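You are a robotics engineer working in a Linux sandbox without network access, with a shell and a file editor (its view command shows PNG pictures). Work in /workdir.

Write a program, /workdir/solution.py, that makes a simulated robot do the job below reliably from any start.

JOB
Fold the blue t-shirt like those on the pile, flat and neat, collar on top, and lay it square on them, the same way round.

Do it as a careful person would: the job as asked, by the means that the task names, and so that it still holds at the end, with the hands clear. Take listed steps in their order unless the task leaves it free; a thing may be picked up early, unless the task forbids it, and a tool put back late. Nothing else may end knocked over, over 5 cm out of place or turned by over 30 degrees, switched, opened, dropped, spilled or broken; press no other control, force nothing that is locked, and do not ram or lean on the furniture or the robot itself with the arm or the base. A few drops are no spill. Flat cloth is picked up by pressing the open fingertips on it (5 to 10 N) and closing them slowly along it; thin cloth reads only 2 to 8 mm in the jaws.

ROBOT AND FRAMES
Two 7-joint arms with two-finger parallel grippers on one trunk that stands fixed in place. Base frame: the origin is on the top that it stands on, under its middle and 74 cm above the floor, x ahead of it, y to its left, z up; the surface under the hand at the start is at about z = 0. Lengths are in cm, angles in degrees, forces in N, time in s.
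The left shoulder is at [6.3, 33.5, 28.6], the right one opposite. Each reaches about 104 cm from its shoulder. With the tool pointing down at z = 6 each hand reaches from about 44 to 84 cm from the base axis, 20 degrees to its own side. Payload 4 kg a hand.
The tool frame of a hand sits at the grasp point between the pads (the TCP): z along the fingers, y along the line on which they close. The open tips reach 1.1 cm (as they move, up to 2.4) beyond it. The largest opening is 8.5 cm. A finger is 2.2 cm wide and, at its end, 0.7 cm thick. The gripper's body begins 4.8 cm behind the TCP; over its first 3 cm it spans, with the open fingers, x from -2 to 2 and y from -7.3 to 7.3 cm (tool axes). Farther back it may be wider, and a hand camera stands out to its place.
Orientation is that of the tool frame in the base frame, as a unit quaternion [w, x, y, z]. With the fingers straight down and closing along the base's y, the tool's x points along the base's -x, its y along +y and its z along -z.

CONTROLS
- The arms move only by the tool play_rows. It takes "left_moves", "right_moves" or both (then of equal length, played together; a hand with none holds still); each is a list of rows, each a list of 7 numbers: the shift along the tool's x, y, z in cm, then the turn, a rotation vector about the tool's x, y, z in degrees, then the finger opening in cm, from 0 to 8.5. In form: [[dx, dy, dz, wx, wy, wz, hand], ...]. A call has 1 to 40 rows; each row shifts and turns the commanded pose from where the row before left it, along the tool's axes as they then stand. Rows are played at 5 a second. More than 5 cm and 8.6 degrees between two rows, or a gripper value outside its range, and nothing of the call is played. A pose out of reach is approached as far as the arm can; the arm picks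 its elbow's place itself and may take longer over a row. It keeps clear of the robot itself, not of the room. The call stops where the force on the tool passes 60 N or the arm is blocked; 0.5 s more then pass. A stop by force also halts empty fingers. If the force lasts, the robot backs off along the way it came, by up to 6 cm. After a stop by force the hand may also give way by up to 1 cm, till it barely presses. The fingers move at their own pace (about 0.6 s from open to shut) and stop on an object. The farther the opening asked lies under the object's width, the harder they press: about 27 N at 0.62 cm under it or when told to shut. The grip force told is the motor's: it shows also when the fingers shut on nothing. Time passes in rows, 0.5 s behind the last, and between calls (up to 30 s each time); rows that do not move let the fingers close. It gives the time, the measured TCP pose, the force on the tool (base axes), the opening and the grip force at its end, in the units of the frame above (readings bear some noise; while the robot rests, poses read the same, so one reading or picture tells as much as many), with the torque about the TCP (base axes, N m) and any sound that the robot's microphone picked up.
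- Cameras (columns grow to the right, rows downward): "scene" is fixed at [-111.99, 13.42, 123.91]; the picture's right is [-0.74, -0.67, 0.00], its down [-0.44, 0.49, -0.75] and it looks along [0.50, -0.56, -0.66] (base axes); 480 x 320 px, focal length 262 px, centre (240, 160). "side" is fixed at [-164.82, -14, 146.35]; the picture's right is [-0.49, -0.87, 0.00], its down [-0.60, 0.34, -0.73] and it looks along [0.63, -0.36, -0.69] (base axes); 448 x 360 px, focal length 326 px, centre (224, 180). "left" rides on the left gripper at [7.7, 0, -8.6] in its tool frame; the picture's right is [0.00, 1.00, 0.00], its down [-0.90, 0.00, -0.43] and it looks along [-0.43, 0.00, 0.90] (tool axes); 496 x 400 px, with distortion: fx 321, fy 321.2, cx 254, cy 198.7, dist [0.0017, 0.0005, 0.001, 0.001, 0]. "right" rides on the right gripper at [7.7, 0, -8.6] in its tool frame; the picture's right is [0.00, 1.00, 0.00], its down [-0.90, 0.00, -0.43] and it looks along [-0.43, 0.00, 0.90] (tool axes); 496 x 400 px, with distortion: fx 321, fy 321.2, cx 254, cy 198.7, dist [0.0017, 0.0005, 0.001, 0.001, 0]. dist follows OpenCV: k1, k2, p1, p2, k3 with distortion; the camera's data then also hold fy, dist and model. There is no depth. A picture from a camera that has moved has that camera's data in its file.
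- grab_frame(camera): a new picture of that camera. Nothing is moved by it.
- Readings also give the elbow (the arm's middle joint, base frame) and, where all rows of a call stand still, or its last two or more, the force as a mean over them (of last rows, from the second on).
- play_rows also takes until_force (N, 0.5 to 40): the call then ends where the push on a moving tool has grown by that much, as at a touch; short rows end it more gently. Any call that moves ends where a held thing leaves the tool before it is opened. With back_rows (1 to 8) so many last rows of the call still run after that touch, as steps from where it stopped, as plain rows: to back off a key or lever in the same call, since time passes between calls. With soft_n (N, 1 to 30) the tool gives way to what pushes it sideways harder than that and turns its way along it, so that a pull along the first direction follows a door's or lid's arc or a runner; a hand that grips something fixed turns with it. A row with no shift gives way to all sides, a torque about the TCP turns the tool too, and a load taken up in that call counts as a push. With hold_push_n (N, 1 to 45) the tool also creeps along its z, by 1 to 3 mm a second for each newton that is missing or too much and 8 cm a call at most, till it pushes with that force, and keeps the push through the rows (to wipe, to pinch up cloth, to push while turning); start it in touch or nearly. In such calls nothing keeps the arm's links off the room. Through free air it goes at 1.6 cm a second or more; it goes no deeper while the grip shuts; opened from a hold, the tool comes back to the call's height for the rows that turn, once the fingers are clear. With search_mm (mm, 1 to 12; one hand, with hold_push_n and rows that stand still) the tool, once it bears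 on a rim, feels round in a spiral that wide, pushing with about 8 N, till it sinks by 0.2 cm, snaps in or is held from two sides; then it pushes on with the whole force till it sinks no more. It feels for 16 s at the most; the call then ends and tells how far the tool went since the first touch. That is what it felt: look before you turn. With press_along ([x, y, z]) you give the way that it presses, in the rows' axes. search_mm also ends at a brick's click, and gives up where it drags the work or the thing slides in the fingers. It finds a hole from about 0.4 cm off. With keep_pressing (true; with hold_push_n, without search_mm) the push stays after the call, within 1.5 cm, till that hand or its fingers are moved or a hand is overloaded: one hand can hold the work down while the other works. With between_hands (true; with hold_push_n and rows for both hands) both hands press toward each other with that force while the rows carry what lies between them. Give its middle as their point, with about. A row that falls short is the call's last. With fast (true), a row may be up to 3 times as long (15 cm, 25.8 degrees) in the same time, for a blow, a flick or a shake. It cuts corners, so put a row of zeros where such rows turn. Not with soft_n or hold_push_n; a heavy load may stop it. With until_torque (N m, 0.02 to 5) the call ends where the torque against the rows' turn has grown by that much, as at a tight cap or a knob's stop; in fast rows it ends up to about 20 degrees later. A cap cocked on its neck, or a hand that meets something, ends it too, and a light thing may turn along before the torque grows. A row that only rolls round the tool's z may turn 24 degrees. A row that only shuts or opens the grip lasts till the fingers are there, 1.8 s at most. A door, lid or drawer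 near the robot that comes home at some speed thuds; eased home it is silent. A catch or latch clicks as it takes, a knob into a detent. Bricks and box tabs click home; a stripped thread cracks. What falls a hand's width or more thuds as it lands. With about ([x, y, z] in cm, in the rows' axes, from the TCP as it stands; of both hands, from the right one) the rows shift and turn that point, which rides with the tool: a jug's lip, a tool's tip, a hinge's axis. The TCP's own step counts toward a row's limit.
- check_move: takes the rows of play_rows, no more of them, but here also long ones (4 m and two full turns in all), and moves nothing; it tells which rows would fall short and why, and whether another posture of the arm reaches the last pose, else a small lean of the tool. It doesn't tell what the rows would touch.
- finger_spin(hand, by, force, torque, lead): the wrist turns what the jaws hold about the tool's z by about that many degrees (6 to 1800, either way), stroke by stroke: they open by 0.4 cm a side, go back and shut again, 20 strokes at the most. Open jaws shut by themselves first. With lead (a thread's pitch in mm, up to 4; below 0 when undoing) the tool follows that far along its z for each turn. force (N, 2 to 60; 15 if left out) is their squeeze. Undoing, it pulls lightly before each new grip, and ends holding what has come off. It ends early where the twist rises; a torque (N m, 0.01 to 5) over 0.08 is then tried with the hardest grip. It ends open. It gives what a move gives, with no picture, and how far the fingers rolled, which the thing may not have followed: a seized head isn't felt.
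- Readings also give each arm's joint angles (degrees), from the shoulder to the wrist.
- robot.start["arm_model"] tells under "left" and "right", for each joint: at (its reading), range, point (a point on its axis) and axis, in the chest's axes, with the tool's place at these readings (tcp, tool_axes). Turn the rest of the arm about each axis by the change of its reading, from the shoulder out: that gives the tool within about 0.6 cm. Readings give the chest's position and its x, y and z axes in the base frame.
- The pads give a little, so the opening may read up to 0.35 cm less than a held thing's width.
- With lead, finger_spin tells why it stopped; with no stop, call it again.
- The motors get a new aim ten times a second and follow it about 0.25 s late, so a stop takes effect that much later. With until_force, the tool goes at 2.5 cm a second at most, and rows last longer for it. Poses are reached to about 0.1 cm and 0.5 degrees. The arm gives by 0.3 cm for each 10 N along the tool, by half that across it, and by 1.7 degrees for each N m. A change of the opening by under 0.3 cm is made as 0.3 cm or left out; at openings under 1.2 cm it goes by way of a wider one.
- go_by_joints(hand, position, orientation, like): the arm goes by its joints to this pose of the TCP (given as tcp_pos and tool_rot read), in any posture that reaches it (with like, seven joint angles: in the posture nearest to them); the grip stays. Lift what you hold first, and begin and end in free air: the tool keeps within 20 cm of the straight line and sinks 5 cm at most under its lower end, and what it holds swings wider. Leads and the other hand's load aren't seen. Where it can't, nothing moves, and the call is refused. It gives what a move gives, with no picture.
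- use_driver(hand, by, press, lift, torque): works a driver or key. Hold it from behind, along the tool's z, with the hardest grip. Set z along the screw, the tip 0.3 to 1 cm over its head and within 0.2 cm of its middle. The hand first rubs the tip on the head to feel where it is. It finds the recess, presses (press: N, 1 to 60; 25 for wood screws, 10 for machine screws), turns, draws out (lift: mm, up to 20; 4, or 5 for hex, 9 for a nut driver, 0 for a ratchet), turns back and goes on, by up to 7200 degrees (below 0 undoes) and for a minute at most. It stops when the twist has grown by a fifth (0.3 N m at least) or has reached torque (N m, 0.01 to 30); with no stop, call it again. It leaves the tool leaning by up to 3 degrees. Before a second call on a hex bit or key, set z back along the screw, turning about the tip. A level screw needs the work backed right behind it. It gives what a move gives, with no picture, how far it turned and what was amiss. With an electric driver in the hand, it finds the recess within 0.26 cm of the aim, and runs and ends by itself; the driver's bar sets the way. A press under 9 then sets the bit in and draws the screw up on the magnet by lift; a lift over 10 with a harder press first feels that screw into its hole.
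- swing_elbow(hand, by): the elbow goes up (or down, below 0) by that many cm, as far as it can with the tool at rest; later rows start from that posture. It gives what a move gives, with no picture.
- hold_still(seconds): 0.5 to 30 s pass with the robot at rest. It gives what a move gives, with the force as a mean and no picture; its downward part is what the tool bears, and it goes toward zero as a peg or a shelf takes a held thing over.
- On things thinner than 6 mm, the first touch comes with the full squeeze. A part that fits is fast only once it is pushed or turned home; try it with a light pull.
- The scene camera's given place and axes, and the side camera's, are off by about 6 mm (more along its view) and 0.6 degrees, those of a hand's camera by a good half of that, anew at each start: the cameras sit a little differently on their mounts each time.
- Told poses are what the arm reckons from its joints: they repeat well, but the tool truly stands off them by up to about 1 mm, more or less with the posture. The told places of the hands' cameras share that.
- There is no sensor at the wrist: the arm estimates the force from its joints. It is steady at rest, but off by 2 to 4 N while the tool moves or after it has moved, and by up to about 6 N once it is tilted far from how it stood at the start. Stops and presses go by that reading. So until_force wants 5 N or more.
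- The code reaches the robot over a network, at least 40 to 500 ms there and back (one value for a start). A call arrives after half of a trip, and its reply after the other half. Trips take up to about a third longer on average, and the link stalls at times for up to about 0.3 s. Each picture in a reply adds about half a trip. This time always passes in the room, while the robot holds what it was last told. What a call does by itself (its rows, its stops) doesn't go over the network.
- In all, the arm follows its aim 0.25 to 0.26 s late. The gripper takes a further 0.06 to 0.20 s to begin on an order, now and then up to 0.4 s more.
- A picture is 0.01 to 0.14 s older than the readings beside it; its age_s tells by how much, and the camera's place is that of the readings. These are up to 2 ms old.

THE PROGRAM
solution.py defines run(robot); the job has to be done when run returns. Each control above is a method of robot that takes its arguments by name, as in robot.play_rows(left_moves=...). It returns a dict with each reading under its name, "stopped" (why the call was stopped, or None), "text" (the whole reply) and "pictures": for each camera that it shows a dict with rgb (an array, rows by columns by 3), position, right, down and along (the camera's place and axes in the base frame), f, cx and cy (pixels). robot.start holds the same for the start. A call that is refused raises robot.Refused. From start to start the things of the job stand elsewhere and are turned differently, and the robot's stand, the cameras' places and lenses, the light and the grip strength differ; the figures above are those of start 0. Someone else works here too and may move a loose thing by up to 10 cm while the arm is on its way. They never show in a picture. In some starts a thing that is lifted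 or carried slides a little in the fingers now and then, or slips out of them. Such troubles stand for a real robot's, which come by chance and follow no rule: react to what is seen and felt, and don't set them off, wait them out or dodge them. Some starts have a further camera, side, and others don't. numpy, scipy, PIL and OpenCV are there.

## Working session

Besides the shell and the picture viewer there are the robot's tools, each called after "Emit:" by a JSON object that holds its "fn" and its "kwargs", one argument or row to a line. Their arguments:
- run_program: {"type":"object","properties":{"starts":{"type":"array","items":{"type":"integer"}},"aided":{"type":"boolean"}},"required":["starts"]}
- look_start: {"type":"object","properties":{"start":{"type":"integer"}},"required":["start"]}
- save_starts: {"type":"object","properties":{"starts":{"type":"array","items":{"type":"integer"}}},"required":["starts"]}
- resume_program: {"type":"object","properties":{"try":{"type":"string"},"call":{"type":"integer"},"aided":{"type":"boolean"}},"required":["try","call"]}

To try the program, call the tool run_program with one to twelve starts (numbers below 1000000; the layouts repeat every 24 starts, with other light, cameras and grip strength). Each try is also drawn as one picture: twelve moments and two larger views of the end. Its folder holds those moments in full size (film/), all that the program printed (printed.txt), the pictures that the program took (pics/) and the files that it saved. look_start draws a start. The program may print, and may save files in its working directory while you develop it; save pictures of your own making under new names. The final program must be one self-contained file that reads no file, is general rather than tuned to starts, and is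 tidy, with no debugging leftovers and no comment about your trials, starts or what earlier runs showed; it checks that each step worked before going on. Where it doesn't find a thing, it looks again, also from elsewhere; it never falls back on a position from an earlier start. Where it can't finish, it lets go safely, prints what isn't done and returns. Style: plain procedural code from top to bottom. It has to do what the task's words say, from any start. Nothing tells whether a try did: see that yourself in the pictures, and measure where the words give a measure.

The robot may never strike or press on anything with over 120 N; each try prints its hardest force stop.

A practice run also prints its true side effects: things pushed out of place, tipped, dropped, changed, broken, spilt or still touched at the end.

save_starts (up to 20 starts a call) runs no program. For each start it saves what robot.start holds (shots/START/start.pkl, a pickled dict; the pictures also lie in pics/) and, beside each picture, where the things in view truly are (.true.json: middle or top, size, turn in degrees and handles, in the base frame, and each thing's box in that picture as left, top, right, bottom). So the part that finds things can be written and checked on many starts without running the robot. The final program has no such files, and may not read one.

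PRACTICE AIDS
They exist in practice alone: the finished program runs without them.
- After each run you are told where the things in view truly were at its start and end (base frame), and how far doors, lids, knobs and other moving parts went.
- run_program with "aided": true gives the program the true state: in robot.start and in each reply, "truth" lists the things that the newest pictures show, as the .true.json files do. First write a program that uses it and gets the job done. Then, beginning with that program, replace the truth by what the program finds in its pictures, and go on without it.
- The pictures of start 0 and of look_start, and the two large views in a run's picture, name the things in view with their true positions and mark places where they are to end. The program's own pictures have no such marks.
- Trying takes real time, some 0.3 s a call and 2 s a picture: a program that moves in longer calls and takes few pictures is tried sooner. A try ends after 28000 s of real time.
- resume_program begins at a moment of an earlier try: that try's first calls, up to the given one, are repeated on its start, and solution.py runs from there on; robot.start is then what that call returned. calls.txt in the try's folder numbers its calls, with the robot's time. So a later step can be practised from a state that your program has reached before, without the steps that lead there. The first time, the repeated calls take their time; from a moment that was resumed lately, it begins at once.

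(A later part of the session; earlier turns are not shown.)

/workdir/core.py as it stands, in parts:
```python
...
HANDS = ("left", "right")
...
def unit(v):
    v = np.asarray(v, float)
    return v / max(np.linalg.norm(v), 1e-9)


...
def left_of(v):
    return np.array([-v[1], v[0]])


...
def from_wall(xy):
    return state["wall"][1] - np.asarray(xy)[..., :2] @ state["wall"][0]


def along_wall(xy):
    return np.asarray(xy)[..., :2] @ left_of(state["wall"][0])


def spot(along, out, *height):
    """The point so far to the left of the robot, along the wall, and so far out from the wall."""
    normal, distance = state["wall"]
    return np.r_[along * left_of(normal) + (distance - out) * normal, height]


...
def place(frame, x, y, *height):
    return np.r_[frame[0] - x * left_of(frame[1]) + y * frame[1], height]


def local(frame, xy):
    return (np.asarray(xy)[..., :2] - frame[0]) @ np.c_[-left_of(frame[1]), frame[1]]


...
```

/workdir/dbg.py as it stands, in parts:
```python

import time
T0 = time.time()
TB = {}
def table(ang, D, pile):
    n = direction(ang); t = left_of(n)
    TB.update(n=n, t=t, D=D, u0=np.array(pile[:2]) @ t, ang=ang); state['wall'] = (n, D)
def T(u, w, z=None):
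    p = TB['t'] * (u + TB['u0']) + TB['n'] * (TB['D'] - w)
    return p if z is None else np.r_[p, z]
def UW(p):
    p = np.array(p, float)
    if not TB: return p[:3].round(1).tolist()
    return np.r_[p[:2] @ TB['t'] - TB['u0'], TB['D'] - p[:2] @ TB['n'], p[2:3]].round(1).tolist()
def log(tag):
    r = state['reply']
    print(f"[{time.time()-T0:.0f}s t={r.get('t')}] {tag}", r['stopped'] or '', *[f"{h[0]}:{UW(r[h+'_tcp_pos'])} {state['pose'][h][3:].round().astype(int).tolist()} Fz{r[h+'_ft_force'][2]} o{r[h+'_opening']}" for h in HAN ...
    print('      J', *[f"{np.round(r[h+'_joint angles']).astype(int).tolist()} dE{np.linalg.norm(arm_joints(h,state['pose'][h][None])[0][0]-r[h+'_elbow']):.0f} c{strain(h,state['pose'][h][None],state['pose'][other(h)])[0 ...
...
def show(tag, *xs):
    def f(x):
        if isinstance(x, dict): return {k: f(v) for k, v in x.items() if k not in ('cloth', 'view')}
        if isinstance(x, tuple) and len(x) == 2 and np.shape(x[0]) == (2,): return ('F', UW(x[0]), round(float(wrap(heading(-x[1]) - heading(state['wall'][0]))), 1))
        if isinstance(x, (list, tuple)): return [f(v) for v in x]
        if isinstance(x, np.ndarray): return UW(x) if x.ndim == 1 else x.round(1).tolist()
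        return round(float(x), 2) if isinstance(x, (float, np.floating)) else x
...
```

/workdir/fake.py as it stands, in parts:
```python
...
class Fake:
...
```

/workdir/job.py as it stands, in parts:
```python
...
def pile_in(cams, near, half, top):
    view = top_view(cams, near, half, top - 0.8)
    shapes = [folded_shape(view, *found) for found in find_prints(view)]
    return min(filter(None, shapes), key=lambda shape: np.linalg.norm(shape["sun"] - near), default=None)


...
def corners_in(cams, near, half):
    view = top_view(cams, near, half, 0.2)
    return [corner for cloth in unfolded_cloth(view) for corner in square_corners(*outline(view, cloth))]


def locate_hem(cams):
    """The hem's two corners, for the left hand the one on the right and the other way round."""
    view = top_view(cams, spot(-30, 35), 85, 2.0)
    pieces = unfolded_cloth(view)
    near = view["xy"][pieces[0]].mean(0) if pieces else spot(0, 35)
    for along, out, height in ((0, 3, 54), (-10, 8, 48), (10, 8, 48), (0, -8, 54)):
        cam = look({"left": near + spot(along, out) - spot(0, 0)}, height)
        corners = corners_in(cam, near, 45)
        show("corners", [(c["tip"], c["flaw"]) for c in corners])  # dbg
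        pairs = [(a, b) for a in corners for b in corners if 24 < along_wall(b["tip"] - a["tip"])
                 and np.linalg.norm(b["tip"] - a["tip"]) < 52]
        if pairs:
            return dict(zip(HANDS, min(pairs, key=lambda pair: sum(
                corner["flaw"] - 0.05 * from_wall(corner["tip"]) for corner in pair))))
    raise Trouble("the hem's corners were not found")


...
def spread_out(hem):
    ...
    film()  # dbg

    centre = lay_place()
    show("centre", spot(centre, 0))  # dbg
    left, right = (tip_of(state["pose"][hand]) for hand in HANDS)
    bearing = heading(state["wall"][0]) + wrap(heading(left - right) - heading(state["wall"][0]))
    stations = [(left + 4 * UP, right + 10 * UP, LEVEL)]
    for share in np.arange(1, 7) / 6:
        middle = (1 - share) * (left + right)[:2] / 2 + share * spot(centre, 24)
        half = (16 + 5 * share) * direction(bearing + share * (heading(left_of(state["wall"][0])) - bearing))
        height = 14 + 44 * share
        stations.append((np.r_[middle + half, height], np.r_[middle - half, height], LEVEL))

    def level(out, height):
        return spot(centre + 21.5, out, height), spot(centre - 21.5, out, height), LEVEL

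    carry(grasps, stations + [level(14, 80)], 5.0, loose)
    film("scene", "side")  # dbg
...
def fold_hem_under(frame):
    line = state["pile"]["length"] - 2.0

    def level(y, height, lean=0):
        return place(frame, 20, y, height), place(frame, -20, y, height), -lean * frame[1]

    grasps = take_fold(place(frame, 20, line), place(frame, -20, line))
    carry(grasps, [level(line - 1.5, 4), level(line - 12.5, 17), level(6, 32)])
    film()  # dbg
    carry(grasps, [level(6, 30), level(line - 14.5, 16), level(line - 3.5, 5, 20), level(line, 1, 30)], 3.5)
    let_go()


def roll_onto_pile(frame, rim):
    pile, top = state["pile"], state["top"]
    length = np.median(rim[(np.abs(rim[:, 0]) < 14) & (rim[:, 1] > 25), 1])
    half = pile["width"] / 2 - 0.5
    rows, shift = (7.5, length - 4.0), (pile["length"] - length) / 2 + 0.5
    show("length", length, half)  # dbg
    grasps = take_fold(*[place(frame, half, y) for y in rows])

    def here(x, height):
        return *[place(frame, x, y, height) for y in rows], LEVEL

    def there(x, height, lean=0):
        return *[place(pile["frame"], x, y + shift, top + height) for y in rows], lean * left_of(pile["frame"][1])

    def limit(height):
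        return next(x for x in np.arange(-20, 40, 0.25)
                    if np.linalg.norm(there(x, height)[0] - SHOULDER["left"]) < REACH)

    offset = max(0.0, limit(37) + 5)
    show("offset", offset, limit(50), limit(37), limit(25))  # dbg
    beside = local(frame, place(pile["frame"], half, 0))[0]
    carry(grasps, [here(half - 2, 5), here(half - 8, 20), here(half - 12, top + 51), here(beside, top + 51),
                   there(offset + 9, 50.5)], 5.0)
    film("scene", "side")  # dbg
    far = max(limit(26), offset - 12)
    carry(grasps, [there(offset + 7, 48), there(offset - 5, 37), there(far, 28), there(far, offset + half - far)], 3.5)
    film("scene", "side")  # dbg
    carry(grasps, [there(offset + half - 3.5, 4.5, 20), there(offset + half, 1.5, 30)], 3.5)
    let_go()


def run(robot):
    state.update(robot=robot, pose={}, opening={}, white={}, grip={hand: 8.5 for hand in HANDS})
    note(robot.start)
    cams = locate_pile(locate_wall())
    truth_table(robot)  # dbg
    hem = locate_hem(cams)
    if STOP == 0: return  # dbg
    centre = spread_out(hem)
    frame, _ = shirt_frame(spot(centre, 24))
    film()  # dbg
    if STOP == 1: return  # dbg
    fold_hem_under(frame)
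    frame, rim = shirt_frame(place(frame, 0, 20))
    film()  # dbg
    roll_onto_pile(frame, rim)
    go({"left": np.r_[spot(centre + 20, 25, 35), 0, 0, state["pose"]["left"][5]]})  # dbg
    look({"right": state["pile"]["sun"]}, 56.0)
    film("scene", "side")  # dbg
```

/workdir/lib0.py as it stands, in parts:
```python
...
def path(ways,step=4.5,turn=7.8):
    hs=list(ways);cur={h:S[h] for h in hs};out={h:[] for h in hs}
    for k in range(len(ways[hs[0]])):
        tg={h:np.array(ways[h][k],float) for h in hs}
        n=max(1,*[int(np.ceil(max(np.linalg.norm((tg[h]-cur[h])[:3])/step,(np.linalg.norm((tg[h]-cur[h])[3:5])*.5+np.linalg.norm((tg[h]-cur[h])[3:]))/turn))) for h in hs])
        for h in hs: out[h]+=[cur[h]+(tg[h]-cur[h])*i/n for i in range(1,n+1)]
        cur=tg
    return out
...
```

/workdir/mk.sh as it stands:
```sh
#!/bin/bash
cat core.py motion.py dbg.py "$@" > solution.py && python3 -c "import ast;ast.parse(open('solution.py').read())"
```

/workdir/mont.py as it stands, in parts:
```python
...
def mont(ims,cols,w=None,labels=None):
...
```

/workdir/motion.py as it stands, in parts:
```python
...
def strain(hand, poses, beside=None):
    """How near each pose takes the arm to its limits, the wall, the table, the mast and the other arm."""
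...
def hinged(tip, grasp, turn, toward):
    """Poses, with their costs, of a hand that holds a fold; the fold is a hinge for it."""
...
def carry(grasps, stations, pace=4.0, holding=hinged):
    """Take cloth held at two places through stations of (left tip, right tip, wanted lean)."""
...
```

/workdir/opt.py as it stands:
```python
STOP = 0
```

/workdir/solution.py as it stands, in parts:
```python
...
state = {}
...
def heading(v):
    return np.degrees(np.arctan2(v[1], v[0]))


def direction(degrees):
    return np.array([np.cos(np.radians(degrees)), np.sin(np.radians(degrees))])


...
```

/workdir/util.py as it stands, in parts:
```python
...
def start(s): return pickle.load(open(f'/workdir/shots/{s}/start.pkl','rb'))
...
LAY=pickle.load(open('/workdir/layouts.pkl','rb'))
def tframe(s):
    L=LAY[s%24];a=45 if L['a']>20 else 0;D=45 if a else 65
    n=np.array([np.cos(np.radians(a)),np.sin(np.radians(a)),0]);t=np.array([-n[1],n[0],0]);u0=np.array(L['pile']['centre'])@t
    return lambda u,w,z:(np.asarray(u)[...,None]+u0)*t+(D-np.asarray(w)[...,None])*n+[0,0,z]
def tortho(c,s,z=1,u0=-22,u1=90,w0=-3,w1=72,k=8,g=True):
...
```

```bash
cd /workdir && python3 - <<'E'
s=open('dbg.py').read()
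s=s.replace("import time\n","""import time, builtins, traceback, sys
LOGF = [None]
def print(*a, **k):
    if os.environ.get('FAKE'): return builtins.print(*a)
    if LOGF[0] is None: LOGF[0] = open('log.txt', 'w')
    builtins.print(*a, file=LOGF[0], flush=True)
def guarded(f):
    def g(robot):
        try: f(robot)
        except Exception as e:
            print(traceback.format_exc()); builtins.print('EXC', repr(e)[:150])
    return g
""",1)
s=s.replace("len(x) == 2 and np.shape(x[0]) == (2,):","len(x) == 2 and np.shape(x[0]) == np.shape(x[1]) == (2,):")
open('dbg.py','w').write(s)
s=open('job.py').read()
s=s.replace("def run(robot):","@guarded  # dbg\ndef run(robot):")
open('job.py','w').write(s)
E
./mk.sh opt.py job.py; ls runs/019_start0; cat > t6.py <<'E'
import sys,glob;from util import *
import solution as S
ims=[]
for s in (0,1,5,20):
    cam,poses,wall=pickle.load(open(glob.glob(f'runs/019_start{s}/**/cam03.pkl',recursive=True)[0],'rb'));S.state['wall']=wall
    im=tortho(cam,s,3.0,-20,20,LAY[s]['pile']['centre'][0]*0+24,70,10);
    L=LAY[s]['pile'];c=np.array(L['centre'][:2]);a=L['yaw'];f=tframe(s);o=f(0,0,0)[:2];t=f(1,0,0)[:2]-o;n=f(0,1,0)[:2]-o
    P=[c+x*14.3*S.direction(a)+y*18.6*S.direction(a+90) for x,y in((1,1),(1,-1),(-1,-1),(-1,1))]
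    cv2.polylines(im,[np.array([[(20-(p-o)@t)*10,((p-o)@n-24)*10] for p in P]).round().astype(np.int32)],True,(0,255,0))
    ims.append(im)
cv2.imwrite('v/a.png',mont(ims,4))
for s in (0,1,2,3,5,7,8,11,15,16,17,20):
    cam,poses,wall=pickle.load(open(glob.glob(f'runs/019_start{s}/**/cam04.pkl',recursive=True)[0],'rb'));S.state['wall']=wall
    c3=pickle.load(open(glob.glob(f'runs/019_start{s}/**/cam03.pkl',recursive=True)[0],'rb'))[0]
    c=np.array(LAY[s]['pile']['centre'][:2]);S.state['pile']=S.pile_in([c3],c,35,3.9);S.table(S.heading(wall[0]),wall[1],c)
    print(s,[(S.UW(k['tip']),round(float(k['flaw']),2)) for k in S.corners_in([cam],S.T(40,35),45)])
E
FAKE=1 python3 t6.py
```

```text
calls.txt
cam01.pkl
cam02.pkl
cam03.pkl
cam04.pkl
film
film.png
pics
printed.txt
solution.py
0 [([40.6, 61.4], 1.5), ([21.7, 45.3], 0.54), ([57.9, 47.7], 0.48)]
1 [([25.0, 49.7], 0.32), ([60.8, 42.2], 0.25), ([47.8, 60.3], 1.32)]
2 [([39.6, 60.3], 1.37), ([20.2, 44.7], 0.51), ([56.4, 45.8], 0.53)]
3 [([22.2, 45.3], 0.2), ([58.4, 44.9], 0.44), ([42.4, 59.9], 1.39)]
5 [([23.4, 52.0], 0.32), ([58.2, 42.4], 0.31), ([46.5, 61.1], 1.33)]
7 [([20.7, 46.0], 0.74), ([57.0, 51.6], 0.89)]
8 [([25.3, 46.2], 0.33), ([62.0, 48.6], 0.33), ([44.6, 62.7], 1.31)]
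11 [([21.3, 50.6], 0.3), ([57.4, 47.3], 0.55), ([42.4, 63.7], 1.57)]
15 [([40.6, 60.0], 1.35), ([22.3, 42.8], 0.43), ([58.5, 47.0], 0.28)]
16 [([44.1, 60.3], 1.26), ([23.1, 47.3], 0.26), ([58.9, 44.2], 0.71)]
17 [([25.3, 47.6], 0.41), ([61.4, 51.3], 0.27), ([43.8, 64.4], 1.37)]
20 [([21.9, 44.4], 0.21), ([58.5, 43.7], 0.46), ([42.4, 59.0], 1.36)]
```

View /workdir/v/a.png

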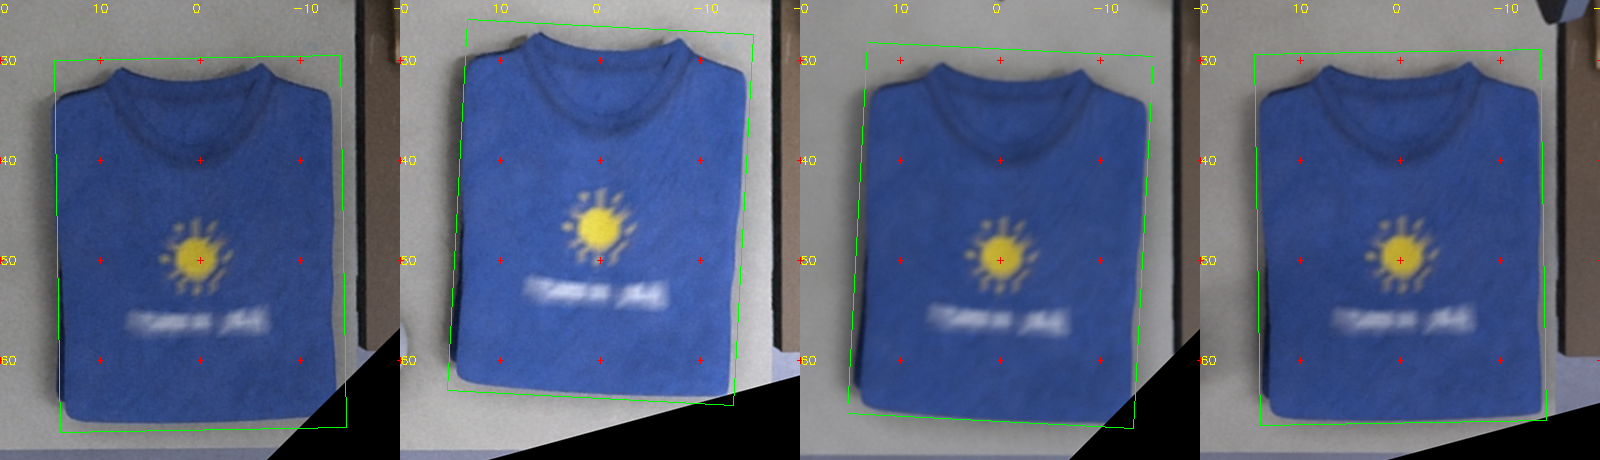

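```bash
cd /workdir && python3 - <<'E'
s=open('job.py').read()
s=s.replace('''            return dict(zip(HANDS, min(pairs, key=lambda pair: sum(
                corner["flaw"] - 0.05 * from_wall(corner["tip"]) for corner in pair))))''','''            return dict(zip(HANDS, min(pairs, key=lambda pair: pair[0]["flaw"] + pair[1]["flaw"])))''')
s=s.replace('line = state["pile"]["length"] - 2.0','line = state["pile"]["length"] + 0.2')
s=s.replace('half = pile["width"] / 2 - 0.5','half = pile["width"] / 2')
s=s.replace('(pile["length"] - length) / 2 + 0.5','(pile["length"] - length) / 2 - 0.3')
open('job.py','w').write(s)
E
cat > dry.py <<'E'
# kinematic dry run with perception replaced by the truth: dry.py [-v] N...
import os,sys;os.environ['FAKE']='1'
import numpy as np,solution as S,fake,time
from util import *
V='-v' in sys.argv
if not V:
    S.log=lambda tag:None
S.keep=lambda c:None
for n in [int(a) for a in sys.argv[1:] if a!='-v']:
    print('=====',n,'AB'[LAY[n%24]['a']>20]);S.TB.clear();S.state.clear();f=fake.Fake(n);t0=time.time()
    tr=f.start['truth'];sh=[t for t in tr if t['name']=='blue t-shirt'][0];P=LAY[n%24]['pile'];c=np.array(P['centre'][:2]);d=-S.direction(P['yaw']+90)
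    A,B=[np.array(q[:2]) for q in sh['own_corners'][:2]]
    S.find_prints=lambda v:[((c+1.5*d,d),np.ones(1))]
    S.pile_in=lambda *a:{'frame':(c-17.4*d,d),'sun':c+1.5*d,'width':27.2,'length':35.1}
    e=S.unit(B-A);m=-S.left_of(e)
    K=[{'tip':A,'back':e,'ahead':-m,'flaw':.3},{'tip':B,'back':-e,'ahead':m,'flaw':.3}]
    S.corners_in=lambda *a:K
    S.unfolded_cloth=lambda v:[np.linalg.norm(v['xy']-sh['centre'][:2],axis=-1)<10]
    real=S.__dict__.setdefault('_sf',S.shirt_frame)
    def sf(near):
        old=S.find_prints;S.find_prints=lambda v:[]
        n_=S.state['wall'][0];fr=(S.spot(S.along_wall(near),2.5),-n_)
        S.find_prints=lambda v:[((S.place(fr,0,19),fr[1]),None)];o=S.outline;ch=S.collar_height
        S.outline=lambda *a:(np.array([S.place(fr,x,36) for x in range(-20,20)]),np.ones(40,bool));S.collar_height=lambda *a:-19
        try: return real(near)
        finally: S.find_prints=old;S.outline=o;S.collar_height=ch
    S.shirt_frame=sf
    pr=f.play_rows
    def play(**k):
        if 'until_force' in k:
            k.pop('until_force');k['right_moves']=k['right_moves'][:16]
        return pr(**k)
    f.play_rows=play
    S.run(f);print('sim t',round(f.t),'cpu',round(time.time()-t0))
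E
echo "STOP = 9" > opt.py; ./mk.sh opt.py job.py; python3 dry.py 0 5 1 8 15 2>&1 | grep -v -e 'pile' -e corner -e 'shirt' | cut -c1-200
```

```text
Traceback (most recent call last):
  File "/workdir/dry.py", line 10, in <module>
    print('=====',n,'AB'[LAY[n%24]['a']>20]);S.TB.clear();S.state.clear();f=fake.Fake(n);t0=time.time()
                    ~~~~^^^^^^^^^^^^^^^^^^^
TypeError: string indices must be integers, not 'numpy.bool'
```

```bash
cd /workdir && sed -i "s/'AB'\[LAY\[n%24\]\['a'\]>20\]/'AB'[int(LAY[n%24]['a']>20)]/" dry.py; python3 dry.py 0 5 1 8 15 2>&1 | grep -v -e 'pile' -e corner -e 'shirt' | cut -c1-200
```

```text
===== 0 B
   R [51.3, 64.0, 28.6] pole [78.9, 44.9] L [98.0, 17.3, 28.6]
   * wait 15
   * centre [40.0, 0.0]
   * length 36.0 13.6
   * offset 2.0 -0.75 -3.0 -3.75
sim t 84 cpu 7
===== 5 B
   R [55.2, 63.2, 28.6] pole [82.8, 44.1] L [101.9, 16.5, 28.6]
   * wait 15
   * centre [40.1, 0.0]
   * length 36.0 13.6
   * offset 6.25 3.75 1.25 0.5
sim t 84 cpu 7
===== 1 A
   R [24.8, 58.9, 28.6] pole [57.8, 64.9] L [90.8, 58.9, 28.6]
   * wait 30
   * centre [40.1, 0.0]
   plan right [0, 0, 0, 0, 0, 0, 0, 0, 0, 9, 6, 3, 0, 0, 0, 1, 0] worst [31.5, 44.4, 45.6] [  0. -15. 284.]
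   * length 36.0 13.6
   * offset 0.0 -6.25 -8.75 -9.5
   plan right [0, 0, 0, 0, 0, 0, 0, 8, 12, 1, 40, 107, 124] worst [9.9, 58.3, 56.7] [ -3.  -6. 177.]
   plan right [56, 2, 0, 0, 0, 0, 0] worst [7.9, 58.4, 54.2] [ -3.  -6. 177.]
sim t 85 cpu 7
===== 8 A
   R [26.0, 58.6, 28.6] pole [59.0, 64.6] L [92.0, 58.6, 28.6]
   * wait 15
   * centre [40.0, 0.0]
   plan right [0, 0, 3, 0, 0, 0, 0, 0, 1, 16, 12, 7, 0, 0, 0, 0, 1] worst [32.3, 46.4, 45.6] [  0. -15. 278.]
   * length 36.0 13.6
   * offset 0.0 -6.5 -9.0 -9.75
   plan right [0, 0, 0, 0, 0, 0, 0, 9, 14, 2, 49, 104, 85] worst [10.7, 53.5, 56.8] [  8.  -6. 181.]
   plan right [34, 0, 0, 0, 0, 0, 0] worst [7.1, 61.9, 54.1] [-15.  -9. 168.]
sim t 85 cpu 7
===== 15 A
   R [26.0, 58.4, 28.6] pole [59.0, 64.4] L [92.0, 58.4, 28.6]
   * wait 15
   * centre [40.0, 0.0]
   plan right [0, 0, 0, 0, 0, 0, 0, 0, 1, 15, 11, 7, 0, 0, 0, 0, 0] worst [31.1, 45.6, 45.6] [  0. -15. 267.]
   * length 36.0 13.6
   * offset 0.0 -5.0 -7.25 -8.0
   plan right [0, 0, 0, 0, 0, 0, 0, 10, 15, 2, 33, 69, 80] worst [8.7, 55.4, 56.6] [  8.  -6. 182.]
   plan right [28, 0, 0, 0, 0, 0, 0] worst [6.8, 55.4, 54.1] [  8.  -6. 182.]
sim t 85 cpu 7
```

```bash
cd /workdir && cat > t7.py <<'E'
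import os;os.environ['FAKE']='1'
import numpy as np,solution as S
S.table(0,65,(16.7,-59));S.state['pose']={}
for yaw in (0,180):
 for w in (61,55):
  print('yaw',yaw,'w',w)
  for z in (56,52,48,44,40,30,20,10,5.5):
    row=[]
    for x in (14,11,8,5,2,-1,-5,-10,-14):
        g=np.r_[0,0,0,0,0,yaw];P,c=S.hinged(S.T(x,w,z),g,0,S.LEVEL);s=S.strain('right',P);i=(s+c).argmin()
        row.append(f"{s[i]:4.0f}({-P[i,3]:3.0f},{P[i,4]:3.0f})")
    print(z,*row)
E
python3 t7.py
```

```text
yaw 0 w 61
56  225( -0,  0)  155( -0, -6)  101( -0,-12)   53( -0,-12)   22(-10,-18)    5( -0,-18)    0( -0,-18)    0( -0,-18)    0( -0,-18)
52  133( -0,  0)   85( -0,  0)   45( -0, -6)   20( -0, -6)    4( -0,-12)    0( -0,-12)    0( -0,-12)    0( -0,-12)    0( -0,-12)
48   67( -0,  6)   35( -0,  0)   14( -0,  0)    2( -0, -6)    0( -0, -6)    0( -0, -6)    0( -0, -6)    0( -0, -6)    0( -0, -6)
44   25( -0,  6)    8( -0,  6)    1( -0,  0)    0( -0,  0)    0( -0,  0)    0( -0,  0)    0( -0,  0)    0( -0,  0)    0( -0,  0)
40    2( -0, 12)    0( -0,  6)    0( -0,  6)    0( -0,  0)    0( -0,  0)    0( -0,  0)    0( -0,  0)    0( -0,  0)    0( -0,  0)
30    0( -0, 12)    0( -0, 12)    0( -0,  6)    0( -0,  0)    0( -0,  0)    0( -0,  0)    0( -0,  0)    0( -0,  0)    0( -0,  0)
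20    0( -0, 12)    0( -0, 12)    0( -0,  6)    0( -0,  0)    0( -0,  0)    0( -0,  0)    0( -0,  0)    0( -0,  0)    0( -0,  0)
10    0( -0, 24)    0( -0, 18)    0( -0, 12)    0( -0,  6)    0( -0,  6)    0( -0,  0)    0( -0,  0)    0( -0,  0)    0( -0,  0)
5.5    0( -0, 30)    0( -0, 24)    0( -0, 18)    0( -0, 12)    0( -0,  6)    0( -0,  0)    0( -0,  0)    0( -0,  0)    0( -0,  0)
yaw 0 w 55
56  214( -0,  0)  147( -0, -6)   94( -0,-12)   50( -0,-12)   21( 10,-18)    4( -0,-18)    0( -0,-18)    0( -0,-18)    0( -0,-18)
52  124( -0,  0)   80( -0,  0)   41( -0, -6)   19( -0, -6)    3( -0,-12)    0( -0,-12)    0( -0,-12)    0( -0,-12)    0( -0,-12)
48   61( -0,  6)   31( -0,  0)   13( -0,  0)    1( -0, -6)    0( -0, -6)    0( -0, -6)    0( -0, -6)    0( -0, -6)    0( -0, -6)
44   21( -0,  6)    7( -0,  6)    0( -0,  0)    0( -0,  0)    0( -0,  0)    0( -0,  0)    0( -0,  0)    0( -0,  0)    0( -0,  0)
40    2( -0, 12)    0( -0,  6)    0( -0,  6)    0( -0,  0)    0( -0,  0)    0( -0,  0)    0( -0,  0)    0( -0,  0)    0( -0,  0)
30    0( -0, 12)    0( -0,  6)    0( -0,  6)    0( -0,  0)    0( -0,  0)    0( -0,  0)    0( -0,  0)    0( -0,  0)    0( -0,  0)
20    0( -0, 12)    0( -0,  6)    0( -0,  6)    0( -0,  0)    0( -0,  0)    0( -0,  0)    0( -0,  0)    0( -0,  0)    0( -0,  0)
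10    0( -0, 24)    0( -0, 18)    0( -0, 12)    0( -0,  6)    0( -0,  0)    0( -0,  0)    0( -0,  0)    0( -0,  0)    0( -0,  0)
5.5    0( -0, 30)    0( -0, 24)    0( -0, 18)    0( -0, 12)    0( -0,  6)    0( -0,  0)    0( -0,  0)    0( -0,  0)    0( -0,  0)
yaw 180 w 61
56  225(  0,  0)  155(  0, -6)  101(  0,-12)   53(  0,-12)   22(-10,-18)    5(  0,-18)    0(  0,-18)    0(  0,-18)    0(  0,-18)
52  133(  0,  0)   85(  0,  0)   45(  0, -6)   20(  0, -6)    4(  0,-12)    0(  0,-12)    0(  0,-12)    0(  0,-12)    0(  0,-12)
48   67(  0,  6)   35(  0,  0)   14(  0,  0)    2(  0, -6)    0(  0, -6)    0(  0, -6)    0(  0, -6)    0(  0, -6)    0(  0, -6)
44   25(  0,  6)    8(  0,  6)    1(  0,  0)    0(  0,  0)    0(  0,  0)    0(  0,  0)    0(  0,  0)    0(  0,  0)    0(  0,  0)
40    2(  0, 12)    0(  0,  6)    0(  0,  6)    0(  0,  0)    0(  0,  0)    0(  0,  0)    0(  0,  0)    0(  0,  0)    0(  0,  0)
30    0(  0, 12)    0(  0, 12)    0(  0,  6)    0(  0,  0)    0(  0,  0)    0(  0,  0)    0(  0,  0)    0(  0,  0)    0(  0,  0)
20    0(  0, 12)    0(  0, 12)    0(  0,  6)    0(  0,  0)    0(  0,  0)    0(  0,  0)    0(  0,  0)    0(  0,  0)    0(  0,  0)
10    0(  0, 24)    0(  0, 18)    0(  0, 12)    0(  0,  6)    0(  0,  6)    0(  0,  0)    0(  0,  0)    0(  0,  0)    0(  0,  0)
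5.5    0(  0, 30)    0(  0, 24)    0(  0, 18)    0(  0, 12)    0(  0,  6)    0(  0,  0)    0(  0,  0)    0(  0,  0)    0(  0,  0)
yaw 180 w 55
56  214(  0,  0)  147(  0, -6)   94(  0,-12)   50(  0,-12)   21( 10,-18)    4(  0,-18)    0(  0,-18)    0(  0,-18)    0(  0,-18)
52  124(  0,  0)   80(  0,  0)   41(  0, -6)   19(  0, -6)    3(  0,-12)    0(  0,-12)    0(  0,-12)    0(  0,-12)    0(  0,-12)
48   61(  0,  6)   31(  0,  0)   13(  0,  0)    1(  0, -6)    0(  0, -6)    0(  0, -6)    0(  0, -6)    0(  0, -6)    0(  0, -6)
44   21(  0,  6)    7(  0,  6)    0(  0,  0)    0(  0,  0)    0(  0,  0)    0(  0,  0)    0(  0,  0)    0(  0,  0)    0(  0,  0)
40    2(  0, 12)    0(  0,  6)    0(  0,  6)    0(  0,  0)    0(  0,  0)    0(  0,  0)    0(  0,  0)    0(  0,  0)    0(  0,  0)
30    0(  0, 12)    0(  0,  6)    0(  0,  6)    0(  0,  0)    0(  0,  0)    0(  0,  0)    0(  0,  0)    0(  0,  0)    0(  0,  0)
20    0(  0, 12)    0(  0,  6)    0(  0,  6)    0(  0,  0)    0(  0,  0)    0(  0,  0)    0(  0,  0)    0(  0,  0)    0(  0,  0)
10    0(  0, 24)    0(  0, 18)    0(  0, 12)    0(  0,  6)    0(  0,  0)    0(  0,  0)    0(  0,  0)    0(  0,  0)    0(  0,  0)
5.5    0(  0, 30)    0(  0, 24)    0(  0, 18)    0(  0, 12)    0(  0,  6)    0(  0,  0)    0(  0,  0)    0(  0,  0)    0(  0,  0)
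```

```bash
cd /workdir && python3 - <<'E'
s=open('job.py').read()
s=s.replace('''        middle = (1 - share) * (left + right)[:2] / 2 + share * spot(centre, 24)
''','''        middle = spot(centre, 22) + (1 - share) ** 2 * ((left + right)[:2] / 2 - spot(centre, 22))
''')
s=s.replace('''    carry(grasps, [here(half - 2, 5), here(half - 8, 20), here(half - 12, top + 51), here(beside, top + 51),
                   there(offset + 9, 50.5)], 5.0)''','''    carry(grasps, [here(half - 2, 5), here(half - 8, 20), here(half - 12, 51), here(beside + offset, 51.5),
                   there(offset + 5, 46.5)], 5.0)''')
s=s.replace("[there(offset + 7, 48), there(offset - 5, 37)","[there(offset - 5, 37)")
s=s.replace('beside = local(frame, place(pile["frame"], half, 0))[0]','beside = local(frame, place(pile["frame"], 8, 0))[0]')
open('job.py','w').write(s)
E
./mk.sh opt.py job.py; python3 dry.py 0 5 1 8 15 17 7 2>&1 | grep -v -e 'pile' -e corner -e 'shirt' -e length | cut -c1-200
```

```text
===== 0 B
   R [51.3, 64.0, 28.6] pole [78.9, 44.9] L [98.0, 17.3, 28.6]
   * wait 15
   * centre [40.0, 0.0]
   * offset 2.0 -0.75 -3.0 -3.75
sim t 84 cpu 7
===== 5 B
   R [55.2, 63.2, 28.6] pole [82.8, 44.1] L [101.9, 16.5, 28.6]
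   * wait 15
   * centre [40.1, 0.0]
   * offset 6.25 3.75 1.25 0.5
sim t 84 cpu 7
===== 1 A
   R [24.8, 58.9, 28.6] pole [57.8, 64.9] L [90.8, 58.9, 28.6]
   * wait 30
   * centre [40.1, 0.0]
   * offset 0.0 -6.25 -8.75 -9.5
   plan right [0, 0, 0, 0, 0, 0, 0, 0, 4, 0, 0, 1, 16, 21] worst [5.9, 58.5, 52.7] [ -3.  -6. 177.]
sim t 85 cpu 7
===== 8 A
   R [26.0, 58.6, 28.6] pole [59.0, 64.6] L [92.0, 58.6, 28.6]
   * wait 15
   * centre [40.0, 0.0]
   * offset 0.0 -6.5 -9.0 -9.75
   plan right [0, 0, 0, 0, 0, 0, 0, 1, 4, 0, 0, 1, 12, 8] worst [6.2, 53.4, 53.0] [  8.  -6. 181.]
sim t 85 cpu 7
===== 15 A
   R [26.0, 58.4, 28.6] pole [59.0, 64.4] L [92.0, 58.4, 28.6]
   * wait 15
   * centre [40.0, 0.0]
   * offset 0.0 -5.0 -7.25 -8.0
sim t 85 cpu 7
===== 17 A
   R [25.6, 58.9, 28.6] pole [58.6, 64.9] L [91.6, 58.9, 28.6]
   * wait 15
   * centre [40.0, 0.0]
   * offset 0.0 -6.5 -9.0 -9.75
   plan right [0, 0, 0, 0, 0, 0, 0, 0, 4, 0, 0, 1, 12, 13] worst [5.0, 60.0, 52.6] [-12.  -6. 180.]
sim t 86 cpu 7
===== 7 B
   R [30.8, 63.7, 28.6] pole [58.5, 44.9] L [77.9, 17.5, 28.6]
   * wait 15
   plan right [0, 0, 0, 1, 0, 0, 0, 0, 26] worst [53.5, 47.2, 14.6] [-47.   8. 170.]
   * centre [30.0, -0.0]
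   plan left [0, 0, 0, 0, 0, 0, 0, 0, 0, 0, 0, 0, 1, 13, 74, 144, 127] worst [52.9, 18.3, 73.3] [ 75.   0. 162.]
   plan right [31, 31, 23, 0, 0, 0, 0, 0, 0, 0, 0, 0, 0, 0, 0, 0, 0] worst [56.2, 50.1, 6.2] [ 75.  15. 217.]
   plan left [78, 50, 31, 5, 0, 0, 1, 1, 1, 1, 1] worst [52.7, 8.9, 77.5] [ 75.  15. 162.]
   plan left [0, 0, 0, 0, 0, 0, 8] worst [62.0, 20.0, 38.0] [  0.   0. 125.]
   plan left [0, 0, 0, 0, 0, 8] worst [62.0, 20.0, 38.0] [  0.   0. 125.]
   * offset 0.0 -20.0 -20.0 -20.0
sim t 89 cpu 7
```

```bash
cd /workdir && sed -i 's/there(offset + 5, 46.5)/there(offset + 4, 46)/' job.py && ./mk.sh opt.py job.py
```

```text
(no output)
```

Emit:
{"fn": "run_program", "kwargs": {
  "starts": [24,5,6,18,22,11,15,17,20,1],
  "aided": true
}}

```text
start 24: the program ran to its end; ended at 114 s after 51 calls; force stops 0; side effects: none; picture: runs/020_start24/film.png
truly, at the start (base frame, cm): blue t-shirt middle [32.8, -20.2, 3.3], its own corners (two of the hem, then the upper outer ends) [[40.0, -40.8, 0.2], [12.1, -16.6, 0.2], [34.7, -7.3, 0.1], [42.3, -17.0, 0.1]], the middle of its top edge [35.7, -17.9, 7.3], 25% lying open; folded blue t-shirt middle [53.4, -58.2, 2.9], turned -44.0 degrees; folded blue t-shirt middle [54.3, -56.6, 0.9], turned -46.0 degrees
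truly, at the end (base frame, cm): blue t-shirt middle [49.6, -57.4, 5.7], its own corners (two of the hem, then the upper outer ends) [[54.0, -49.3, 6.2], [52.9, -52.3, 5.3], [56.6, -52.0, 4.0], [54.3, -56.1, 6.1]], the middle of its top edge [62.3, -44.2, 4.2], 27% lying open; folded blue t-shirt middle [53.4, -58.2, 2.9], turned -44.0 degrees

start 5: the program ran to its end; ended at 117 s after 53 calls; force stops 0; side effects: none; picture: runs/020_start5/film.png
truly, at the start (base frame, cm): blue t-shirt middle [36.2, -25.6, 3.3], its own corners (two of the hem, then the upper outer ends) [[36.2, -47.4, 0.2], [17.9, -15.3, 0.2], [42.3, -14.1, 0.1], [46.3, -25.8, 0.1]], the middle of its top edge [39.7, -24.4, 7.3], 25% lying open; folded blue t-shirt middle [56.8, -60.3, 2.9], turned -48.0 degrees; folded blue t-shirt middle [58.0, -59.1, 0.9], turned -50.0 degrees
truly, at the end (base frame, cm): blue t-shirt middle [50.5, -55.4, 4.7], its own corners (two of the hem, then the upper outer ends) [[58.2, -43.6, 4.8], [65.2, -49.5, 4.1], [56.5, -52.1, 4.0], [53.1, -54.9, 5.9]], the middle of its top edge [62.4, -43.8, 4.1], 26% lying open; folded blue t-shirt middle [56.8, -60.3, 2.9], turned -48.0 degrees

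start 6: the program ran to its end; ended at 120 s after 51 calls; force stops 0; side effects: none; picture: runs/020_start6/film.png
truly, at the start (base frame, cm): blue t-shirt middle [34.7, -17.3, 3.3], its own corners (two of the hem, then the upper outer ends) [[42.3, -37.7, 0.2], [13.9, -14.2, 0.2], [36.3, -4.4, 0.1], [44.1, -13.9, 0.1]], the middle of its top edge [37.5, -14.9, 7.3], 25% lying open; folded blue t-shirt middle [53.4, -58.2, 2.9], turned -44.0 degrees; folded blue t-shirt middle [54.3, -56.6, 0.9], turned -46.0 degrees
truly, at the end (base frame, cm): blue t-shirt middle [46.9, -60.7, 5.6], its own corners (two of the hem, then the upper outer ends) [[39.8, -75.6, -3.6], [45.4, -59.3, 4.0], [56.4, -52.2, 4.7], [56.1, -56.5, 4.9]], the middle of its top edge [59.5, -44.9, 4.2], 28% lying open; folded blue t-shirt middle [53.4, -58.2, 2.9], turned -44.0 degrees

start 18: the program ran to its end; ended at 118 s after 51 calls; force stops 0; side effects: none; picture: runs/020_start18/film.png
truly, at the start (base frame, cm): blue t-shirt middle [33.8, -20.2, 3.3], its own corners (two of the hem, then the upper outer ends) [[39.6, -41.2, 0.2], [13.4, -15.1, 0.2], [36.6, -7.5, 0.1], [43.5, -17.6, 0.1]], the middle of its top edge [36.9, -18.1, 7.3], 25% lying open; folded blue t-shirt middle [54.4, -56.6, 2.9], turned -45.0 degrees; folded blue t-shirt middle [55.3, -55.1, 0.9], turned -48.0 degrees
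truly, at the end (base frame, cm): blue t-shirt middle [48.4, -59.2, 5.5], its own corners (two of the hem, then the upper outer ends) [[44.7, -75.4, 2.2], [42.6, -57.5, 4.1], [54.1, -51.0, 4.8], [59.5, -54.9, 4.8]], the middle of its top edge [59.8, -47.0, 4.6], 28% lying open; folded blue t-shirt middle [54.4, -56.6, 2.9], turned -45.0 degrees

start 22: the program ran to its end; ended at 131 s after 51 calls; force stops 0; side effects: none; picture: runs/020_start22/film.png
truly, at the start (base frame, cm): blue t-shirt middle [33.7, -20.2, 3.3], its own corners (two of the hem, then the upper outer ends) [[39.1, -41.3, 0.2], [13.4, -14.8, 0.2], [36.7, -7.5, 0.1], [43.4, -17.8, 0.1]], the middle of its top edge [36.8, -18.1, 7.3], 25% lying open; folded blue t-shirt middle [53.4, -58.2, 2.9], turned -44.0 degrees; folded blue t-shirt middle [54.3, -56.6, 0.9], turned -46.0 degrees
truly, at the end (base frame, cm): blue t-shirt middle [47.6, -59.9, 5.4], its own corners (two of the hem, then the upper outer ends) [[46.3, -80.3, 0.9], [48.6, -51.9, 4.1], [56.8, -49.7, 4.0], [54.9, -57.3, 4.6]], the middle of its top edge [62.8, -43.5, 4.1], 30% lying open; folded blue t-shirt middle [53.4, -58.2, 2.9], turned -44.0 degrees

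start 11: the program ran to its end; ended at 114 s after 51 calls; force stops 0; side effects: none; picture: runs/020_start11/film.png
truly, at the start (base frame, cm): blue t-shirt middle [33.5, -23.7, 3.3], its own corners (two of the hem, then the upper outer ends) [[37.1, -45.1, 0.2], [13.7, -16.6, 0.2], [37.5, -11.3, 0.1], [43.4, -22.1, 0.1]], the middle of its top edge [36.7, -21.8, 7.3], 25% lying open; folded blue t-shirt middle [57.2, -54.5, 2.9], turned -43.0 degrees; folded blue t-shirt middle [57.9, -52.9, 0.9], turned -45.0 degrees
truly, at the end (base frame, cm): blue t-shirt middle [49.9, -57.8, 5.7], its own corners (two of the hem, then the upper outer ends) [[42.6, -69.9, 0.2], [44.3, -47.5, 3.0], [55.1, -48.2, 4.2], [59.8, -54.5, 6.1]], the middle of its top edge [65.2, -42.5, 4.2], 28% lying open; folded blue t-shirt middle [57.2, -54.5, 2.9], turned -43.0 degrees

start 15: the program ran to its end; ended at 68 s after 30 calls; force stops 0; side effects: none; picture: runs/020_start15/film.png
truly, at the start (base frame, cm): blue t-shirt middle [30.3, -16.8, 3.3], its own corners (two of the hem, then the upper outer ends) [[21.8, -36.8, 0.2], [17.6, -0.1, 0.2], [40.5, -8.6, 0.1], [39.5, -20.9, 0.1]], the middle of its top edge [34.1, -17.0, 7.3], 25% lying open; folded blue t-shirt middle [23.4, -59.0, 2.9], turned -88.0 degrees; folded blue t-shirt middle [25.0, -58.3, 0.9], turned -90.0 degrees
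truly, at the end (base frame, cm): blue t-shirt middle [40.9, -2.1, 2.2], its own corners (two of the hem, then the upper outer ends) [[18.9, 4.7, 3.5], [34.1, 4.5, 0.2], [57.7, -7.7, 0.1], [50.1, -1.8, 2.6]], the middle of its top edge [55.9, 0.8, 2.7], 25% lying open
EXC Trouble('the shirt does not lie open with its print up')

start 17: the program ran to its end; ended at 150 s after 56 calls; force stops 0; side effects: none; picture: runs/020_start17/film.png
truly, at the start (base frame, cm): blue t-shirt middle [26.2, -13.7, 3.3], its own corners (two of the hem, then the upper outer ends) [[17.3, -33.6, 0.2], [13.6, 3.1, 0.2], [36.4, -5.6, 0.1], [35.3, -17.9, 0.1]], the middle of its top edge [29.9, -14.0, 7.3], 25% lying open; folded blue t-shirt middle [18.3, -58.6, 2.9], turned -89.0 degrees; folded blue t-shirt middle [20.0, -58.2, 0.9], turned -92.0 degrees
truly, at the end (base frame, cm): blue t-shirt middle [13.2, -58.0, 5.7], its own corners (two of the hem, then the upper outer ends) [[3.5, -65.0, 6.5], [13.7, -54.7, 4.3], [23.3, -57.0, 4.8], [19.5, -56.9, 7.0]], the middle of its top edge [33.5, -57.4, 4.1], 29% lying open; folded blue t-shirt middle [18.3, -58.6, 2.9], turned -89.0 degrees

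start 20: the program ran to its end; ended at 130 s after 55 calls; force stops 0; side effects: none; picture: runs/020_start20/film.png
truly, at the start (base frame, cm): blue t-shirt middle [31.1, -18.5, 3.3], its own corners (two of the hem, then the upper outer ends) [[20.0, -37.2, 0.2], [20.6, -0.3, 0.2], [42.3, -11.7, 0.1], [39.7, -23.7, 0.1]], the middle of its top edge [34.8, -19.2, 7.3], 25% lying open; folded blue t-shirt middle [17.3, -59.6, 2.9], turned -89.0 degrees; folded blue t-shirt middle [19.0, -59.1, 0.9], turned -91.0 degrees; yellow plug middle [29.2, -86.0, 0.6], turned -90.0 degrees; yellow plug middle [29.2, -91.2, 0.6], turned -90.0 degrees
truly, at the end (base frame, cm): blue t-shirt middle [9.4, -58.0, 4.6], its own corners (two of the hem, then the upper outer ends) [[-4.0, -70.3, -7.1], [8.6, -44.0, 0.2], [22.4, -55.2, 4.1], [18.0, -63.5, 4.9]], the middle of its top edge [32.5, -57.5, 4.1], 31% lying open; folded blue t-shirt middle [17.3, -59.6, 2.9], turned -89.0 degrees

start 1: the program ran to its end; ended at 66 s after 30 calls; force stops 0; side effects: none; picture: runs/020_start1/film.png
truly, at the start (base frame, cm): blue t-shirt middle [29.4, -17.0, 3.3], its own corners (two of the hem, then the upper outer ends) [[14.9, -33.3, 0.2], [22.5, 2.8, 0.2], [41.6, -12.4, 0.1], [36.8, -23.8, 0.1]], the middle of its top edge [32.8, -18.4, 7.3], 25% lying open; folded blue t-shirt middle [19.8, -57.8, 2.9], turned -93.0 degrees; folded blue t-shirt middle [21.5, -57.9, 0.9], turned -96.0 degrees
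truly, at the end (base frame, cm): blue t-shirt middle [41.2, 3.1, 2.5], its own corners (two of the hem, then the upper outer ends) [[17.0, 6.9, 1.9], [47.3, -0.8, 6.0], [61.2, -5.5, 0.1], [51.5, 11.1, 1.7]], the middle of its top edge [49.0, 8.0, 0.1], 22% lying open
EXC Trouble('the shirt does not lie open with its print up')
```

```bash
cd /workdir && cat > res.py <<'E'
# res.py RUN [cols] which... : rectified hand pictures of all starts of a run; which = indices into the run's cam list (negative from the end) or tags
import sys,glob,os,re;from util import *
runs=sorted(glob.glob(f'runs/{sys.argv[1]}_start*'),key=lambda r:int(r.split('start')[1]));cols=int(sys.argv[2]);ims=[];names=[]
only=os.environ.get('S')
for r in runs:
    s=int(r.split('start')[1])
    if only and str(s) not in only.split(','): continue
    log=open(r+'/log.txt').read();fs=sorted(glob.glob(r+'/cam*.pkl'))
    for w in sys.argv[3:]:
        if w.lstrip('-').isdigit(): f=fs[int(w)-(int(w)>0)];kind='pile'
        else:
            tag,i=w.split(':');m=[x for x in re.finditer(r'\* '+tag,log)]
            try: f=fs[int(re.findall(r'cam (\d+)',log[:m[int(i)].start()])[-1])-1]
            except IndexError: f=fs[-1]
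            kind='T' if tag=='shirt' else 'pile'
        cam=pickle.load(open(f,'rb'))[0];L=LAY[s%24];c=np.array(L['pile']['centre']);fr=tframe(s);o=fr(0,0,0)[:2];t=fr(1,0,0)[:2]-o;n=fr(0,1,0)[:2]-o;wc=(c[:2]-o)@n
        if kind=='T': k=float(os.environ.get('K',4.5));im=tortho(cam,s,0.6,0,82,-3,62,k)
        else:
            k=float(os.environ.get('K',7));im=tortho(cam,s,5.5,-22,26,wc-24,wc+25,k,False);a=L['pile']['yaw']
            P=[c[:2]+x*14.3*np.array([np.cos(np.radians(a)),np.sin(np.radians(a))])+y*18.6*np.array([-np.sin(np.radians(a)),np.cos(np.radians(a))]) for x,y in((1,1),(1,-1),(-1,-1),(-1,1))]
            cv2.polylines(im,[np.array([[(26-(p-o)@t)*k,((p-o)@n-wc+24)*k] for p in P]).round().astype(np.int32)],True,(0,255,0))
        ims.append(im);names.append(f'{s} {os.path.basename(f)[3:5]}')
cv2.imwrite('v/a.png',mont(ims,cols,None,names))
E
python3 res.py 020 4 shirt:0; cp v/a.png v/b.png; python3 res.py 020 4 shirt:1; cp v/a.png v/c.png; S=24,5,6,18,22,11,17,20 python3 res.py 020 4 -1; grep -h -e '\*' -e stopped -e reach runs/020_start{24,15,1,20}/log.txt | cut -c1-230
```

```text
[12s t=10.2] play stopped in row 18 (right hand): the force on the tool changed by as much as was asked; the commanded pose now lies on the row's line, as far along as the tool got l:[45.4, 28.4, 41.4] [-13, -11, 15] Fz-0.5 o8.53 
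   * pile {'frame': ('F', [0.3, 30.4], 0.9), 'sun': [-0.1, 49.3], 'width': 27.45, 'length': 35.32} 3.87
   * corners [[[39.8, 61.4], 1.56], [[21.0, 45.1], 0.59], [[57.3, 47.8], 0.45]]
   * corner [21.2, 45.5] [21.0, 45.1]
   * wait 15
   * corner [58.1, 48.4] [57.3, 47.8]
   * centre [39.9, 0.0]
   * shirt ('F', [40.9, 20.6], 1.8) -16.83
   * shirt ('F', [40.9, 21.8], 2.2) -18.22
   * length 36.09 13.73
   * offset 1.5 -1.0 -3.5 -4.25
[15s t=11.4] play stopped in row 18 (right hand): the force on the tool changed by as much as was asked; the commanded pose now lies on the row's line, as far along as the tool got l:[34.5, 36.1, 40.8] [-4, -21, 60] Fz3.2 o8.5 r:[
   * pile {'frame': ('F', [0.3, 23.9], 1.2), 'sun': [-0.2, 42.7], 'width': 27.04, 'length': 34.96} 3.85
   * corners [[[22.0, 42.8], 0.41], [[58.2, 47.0], 0.4], [[40.3, 60.0], 1.25]]
   * corner [21.8, 42.7] [22.0, 42.8]
   * wait 15
[126s t=28.9] play  l:[33.2, 35.0, 13.3] [-30, -15, 50] Fz0.5 o0.23 r:[46.7, 45.4, 19.4] [7, -5, 139] Fz0.6 o8.46 right hand out of reach, approached as far as the arm can: row 14 (row 14: the arm would meet the other arm; short b
   * corner [58.1, 47.3] [58.2, 47.0]
[178s t=34.7] play  l:[33.2, 35.0, 13.3] [-30, -15, 50] Fz0.3 o0.23 r:[47.6, 45.5, 17.6] [6, -4, 140] Fz0.3 o4.02 right hand out of reach, approached as far as the arm can: row 1 (row 1: the arm would meet the other arm; short by 
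   * centre [39.8, 0.0]
[14s t=12.1] play stopped in row 18 (right hand): the force on the tool changed by as much as was asked; the commanded pose now lies on the row's line, as far along as the tool got l:[33.5, 36.0, 40.8] [-4, -21, 60] Fz1.5 o8.53 r:
   * pile {'frame': ('F', [-1.0, 27.7], -3.3), 'sun': [0.0, 46.6], 'width': 27.41, 'length': 35.29} 3.9
   * corners [[[24.8, 49.7], 0.34], [[60.6, 42.2], 0.23], [[47.7, 60.3], 1.44]]
   * corner [24.2, 49.6] [24.8, 49.7]
   * wait 15
[108s t=29.7] play  l:[34.1, 37.5, 12.6] [-45, -30, 25] Fz0.5 o0.23 r:[46.7, 41.8, 20.0] [9, -9, 128] Fz0.7 o8.53 right hand out of reach, approached as far as the arm can: row 12 (row 12: the arm would meet the other arm; short b
   * corner [60.5, 42.9] [60.6, 42.2]
[153s t=33.6] play  l:[34.1, 37.5, 12.6] [-45, -30, 25] Fz0.5 o0.23 r:[47.9, 41.8, 18.1] [8, -8, 129] Fz0.6 o4.03 right hand out of reach, approached as far as the arm can: row 1 (row 1: the arm would meet the other arm; short by 
   * centre [40.0, 0.0]
[16s t=10.1] play stopped in row 19 (right hand): the force on the tool changed by as much as was asked; the commanded pose now lies on the row's line, as far along as the tool got l:[35.7, 36.0, 40.7] [-4, -21, 60] Fz1.3 o8.53 r:
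   * pile {'frame': ('F', [0.3, 30.1], 0.6), 'sun': [-0.0, 48.9], 'width': 27.28, 'length': 35.16} 3.93
   * corners [[[22.0, 44.5], 0.26], [[58.5, 43.7], 0.43], [[42.5, 59.1], 1.29]]
   * corner [22.2, 44.4] [22.0, 44.5]
   * wait 15
[160s t=30.0] elbow  l:[33.5, 35.2, 12.9] [-30, -30, 60] Fz-0.5 o0.32 r:[54.8, 43.8, 15.6] [6, -5, 140] Fz0.2 o8.53 right hand out of reach, approached as far as the arm can: row 1
   * corner [59.2, 43.2] [58.5, 43.7]
   * centre [40.0, 0.0]
   * shirt ('F', [40.9, 23.5], 0.2) -18.43
[475s t=67.7] elbow  l:[60.8, 40.6, 11.3] [0, 0, 91] Fz-1.0 o3.97 r:[19.7, 40.4, 11.0] [-1, 30, 91] Fz1.3 o4.08 right hand out of reach, approached as far as the arm can: row 1
[664s t=92.9] elbow  l:[72.7, 19.9, 38.0] [0, 0, 152] Fz0.1 o8.53 r:[40.6, 31.0, 45.9] [15, 1, 181] Fz0.3 o8.48 right hand out of reach, approached as far as the arm can: row 1
   * shirt ('F', [40.8, 24.9], 0.2) -18.58
   * length 34.85 13.64
   * offset 0.0 -5.75 -8.25 -9.0
[931s t=130.0] elbow  l:[59.9, 24.9, 35.1] [0, 0, 181] Fz-2.1 o3.05 r:[0.1, 54.6, 45.8] [15, 0, 180] Fz0.8 o8.48 right hand out of reach, approached as far as the arm can: row 1
```

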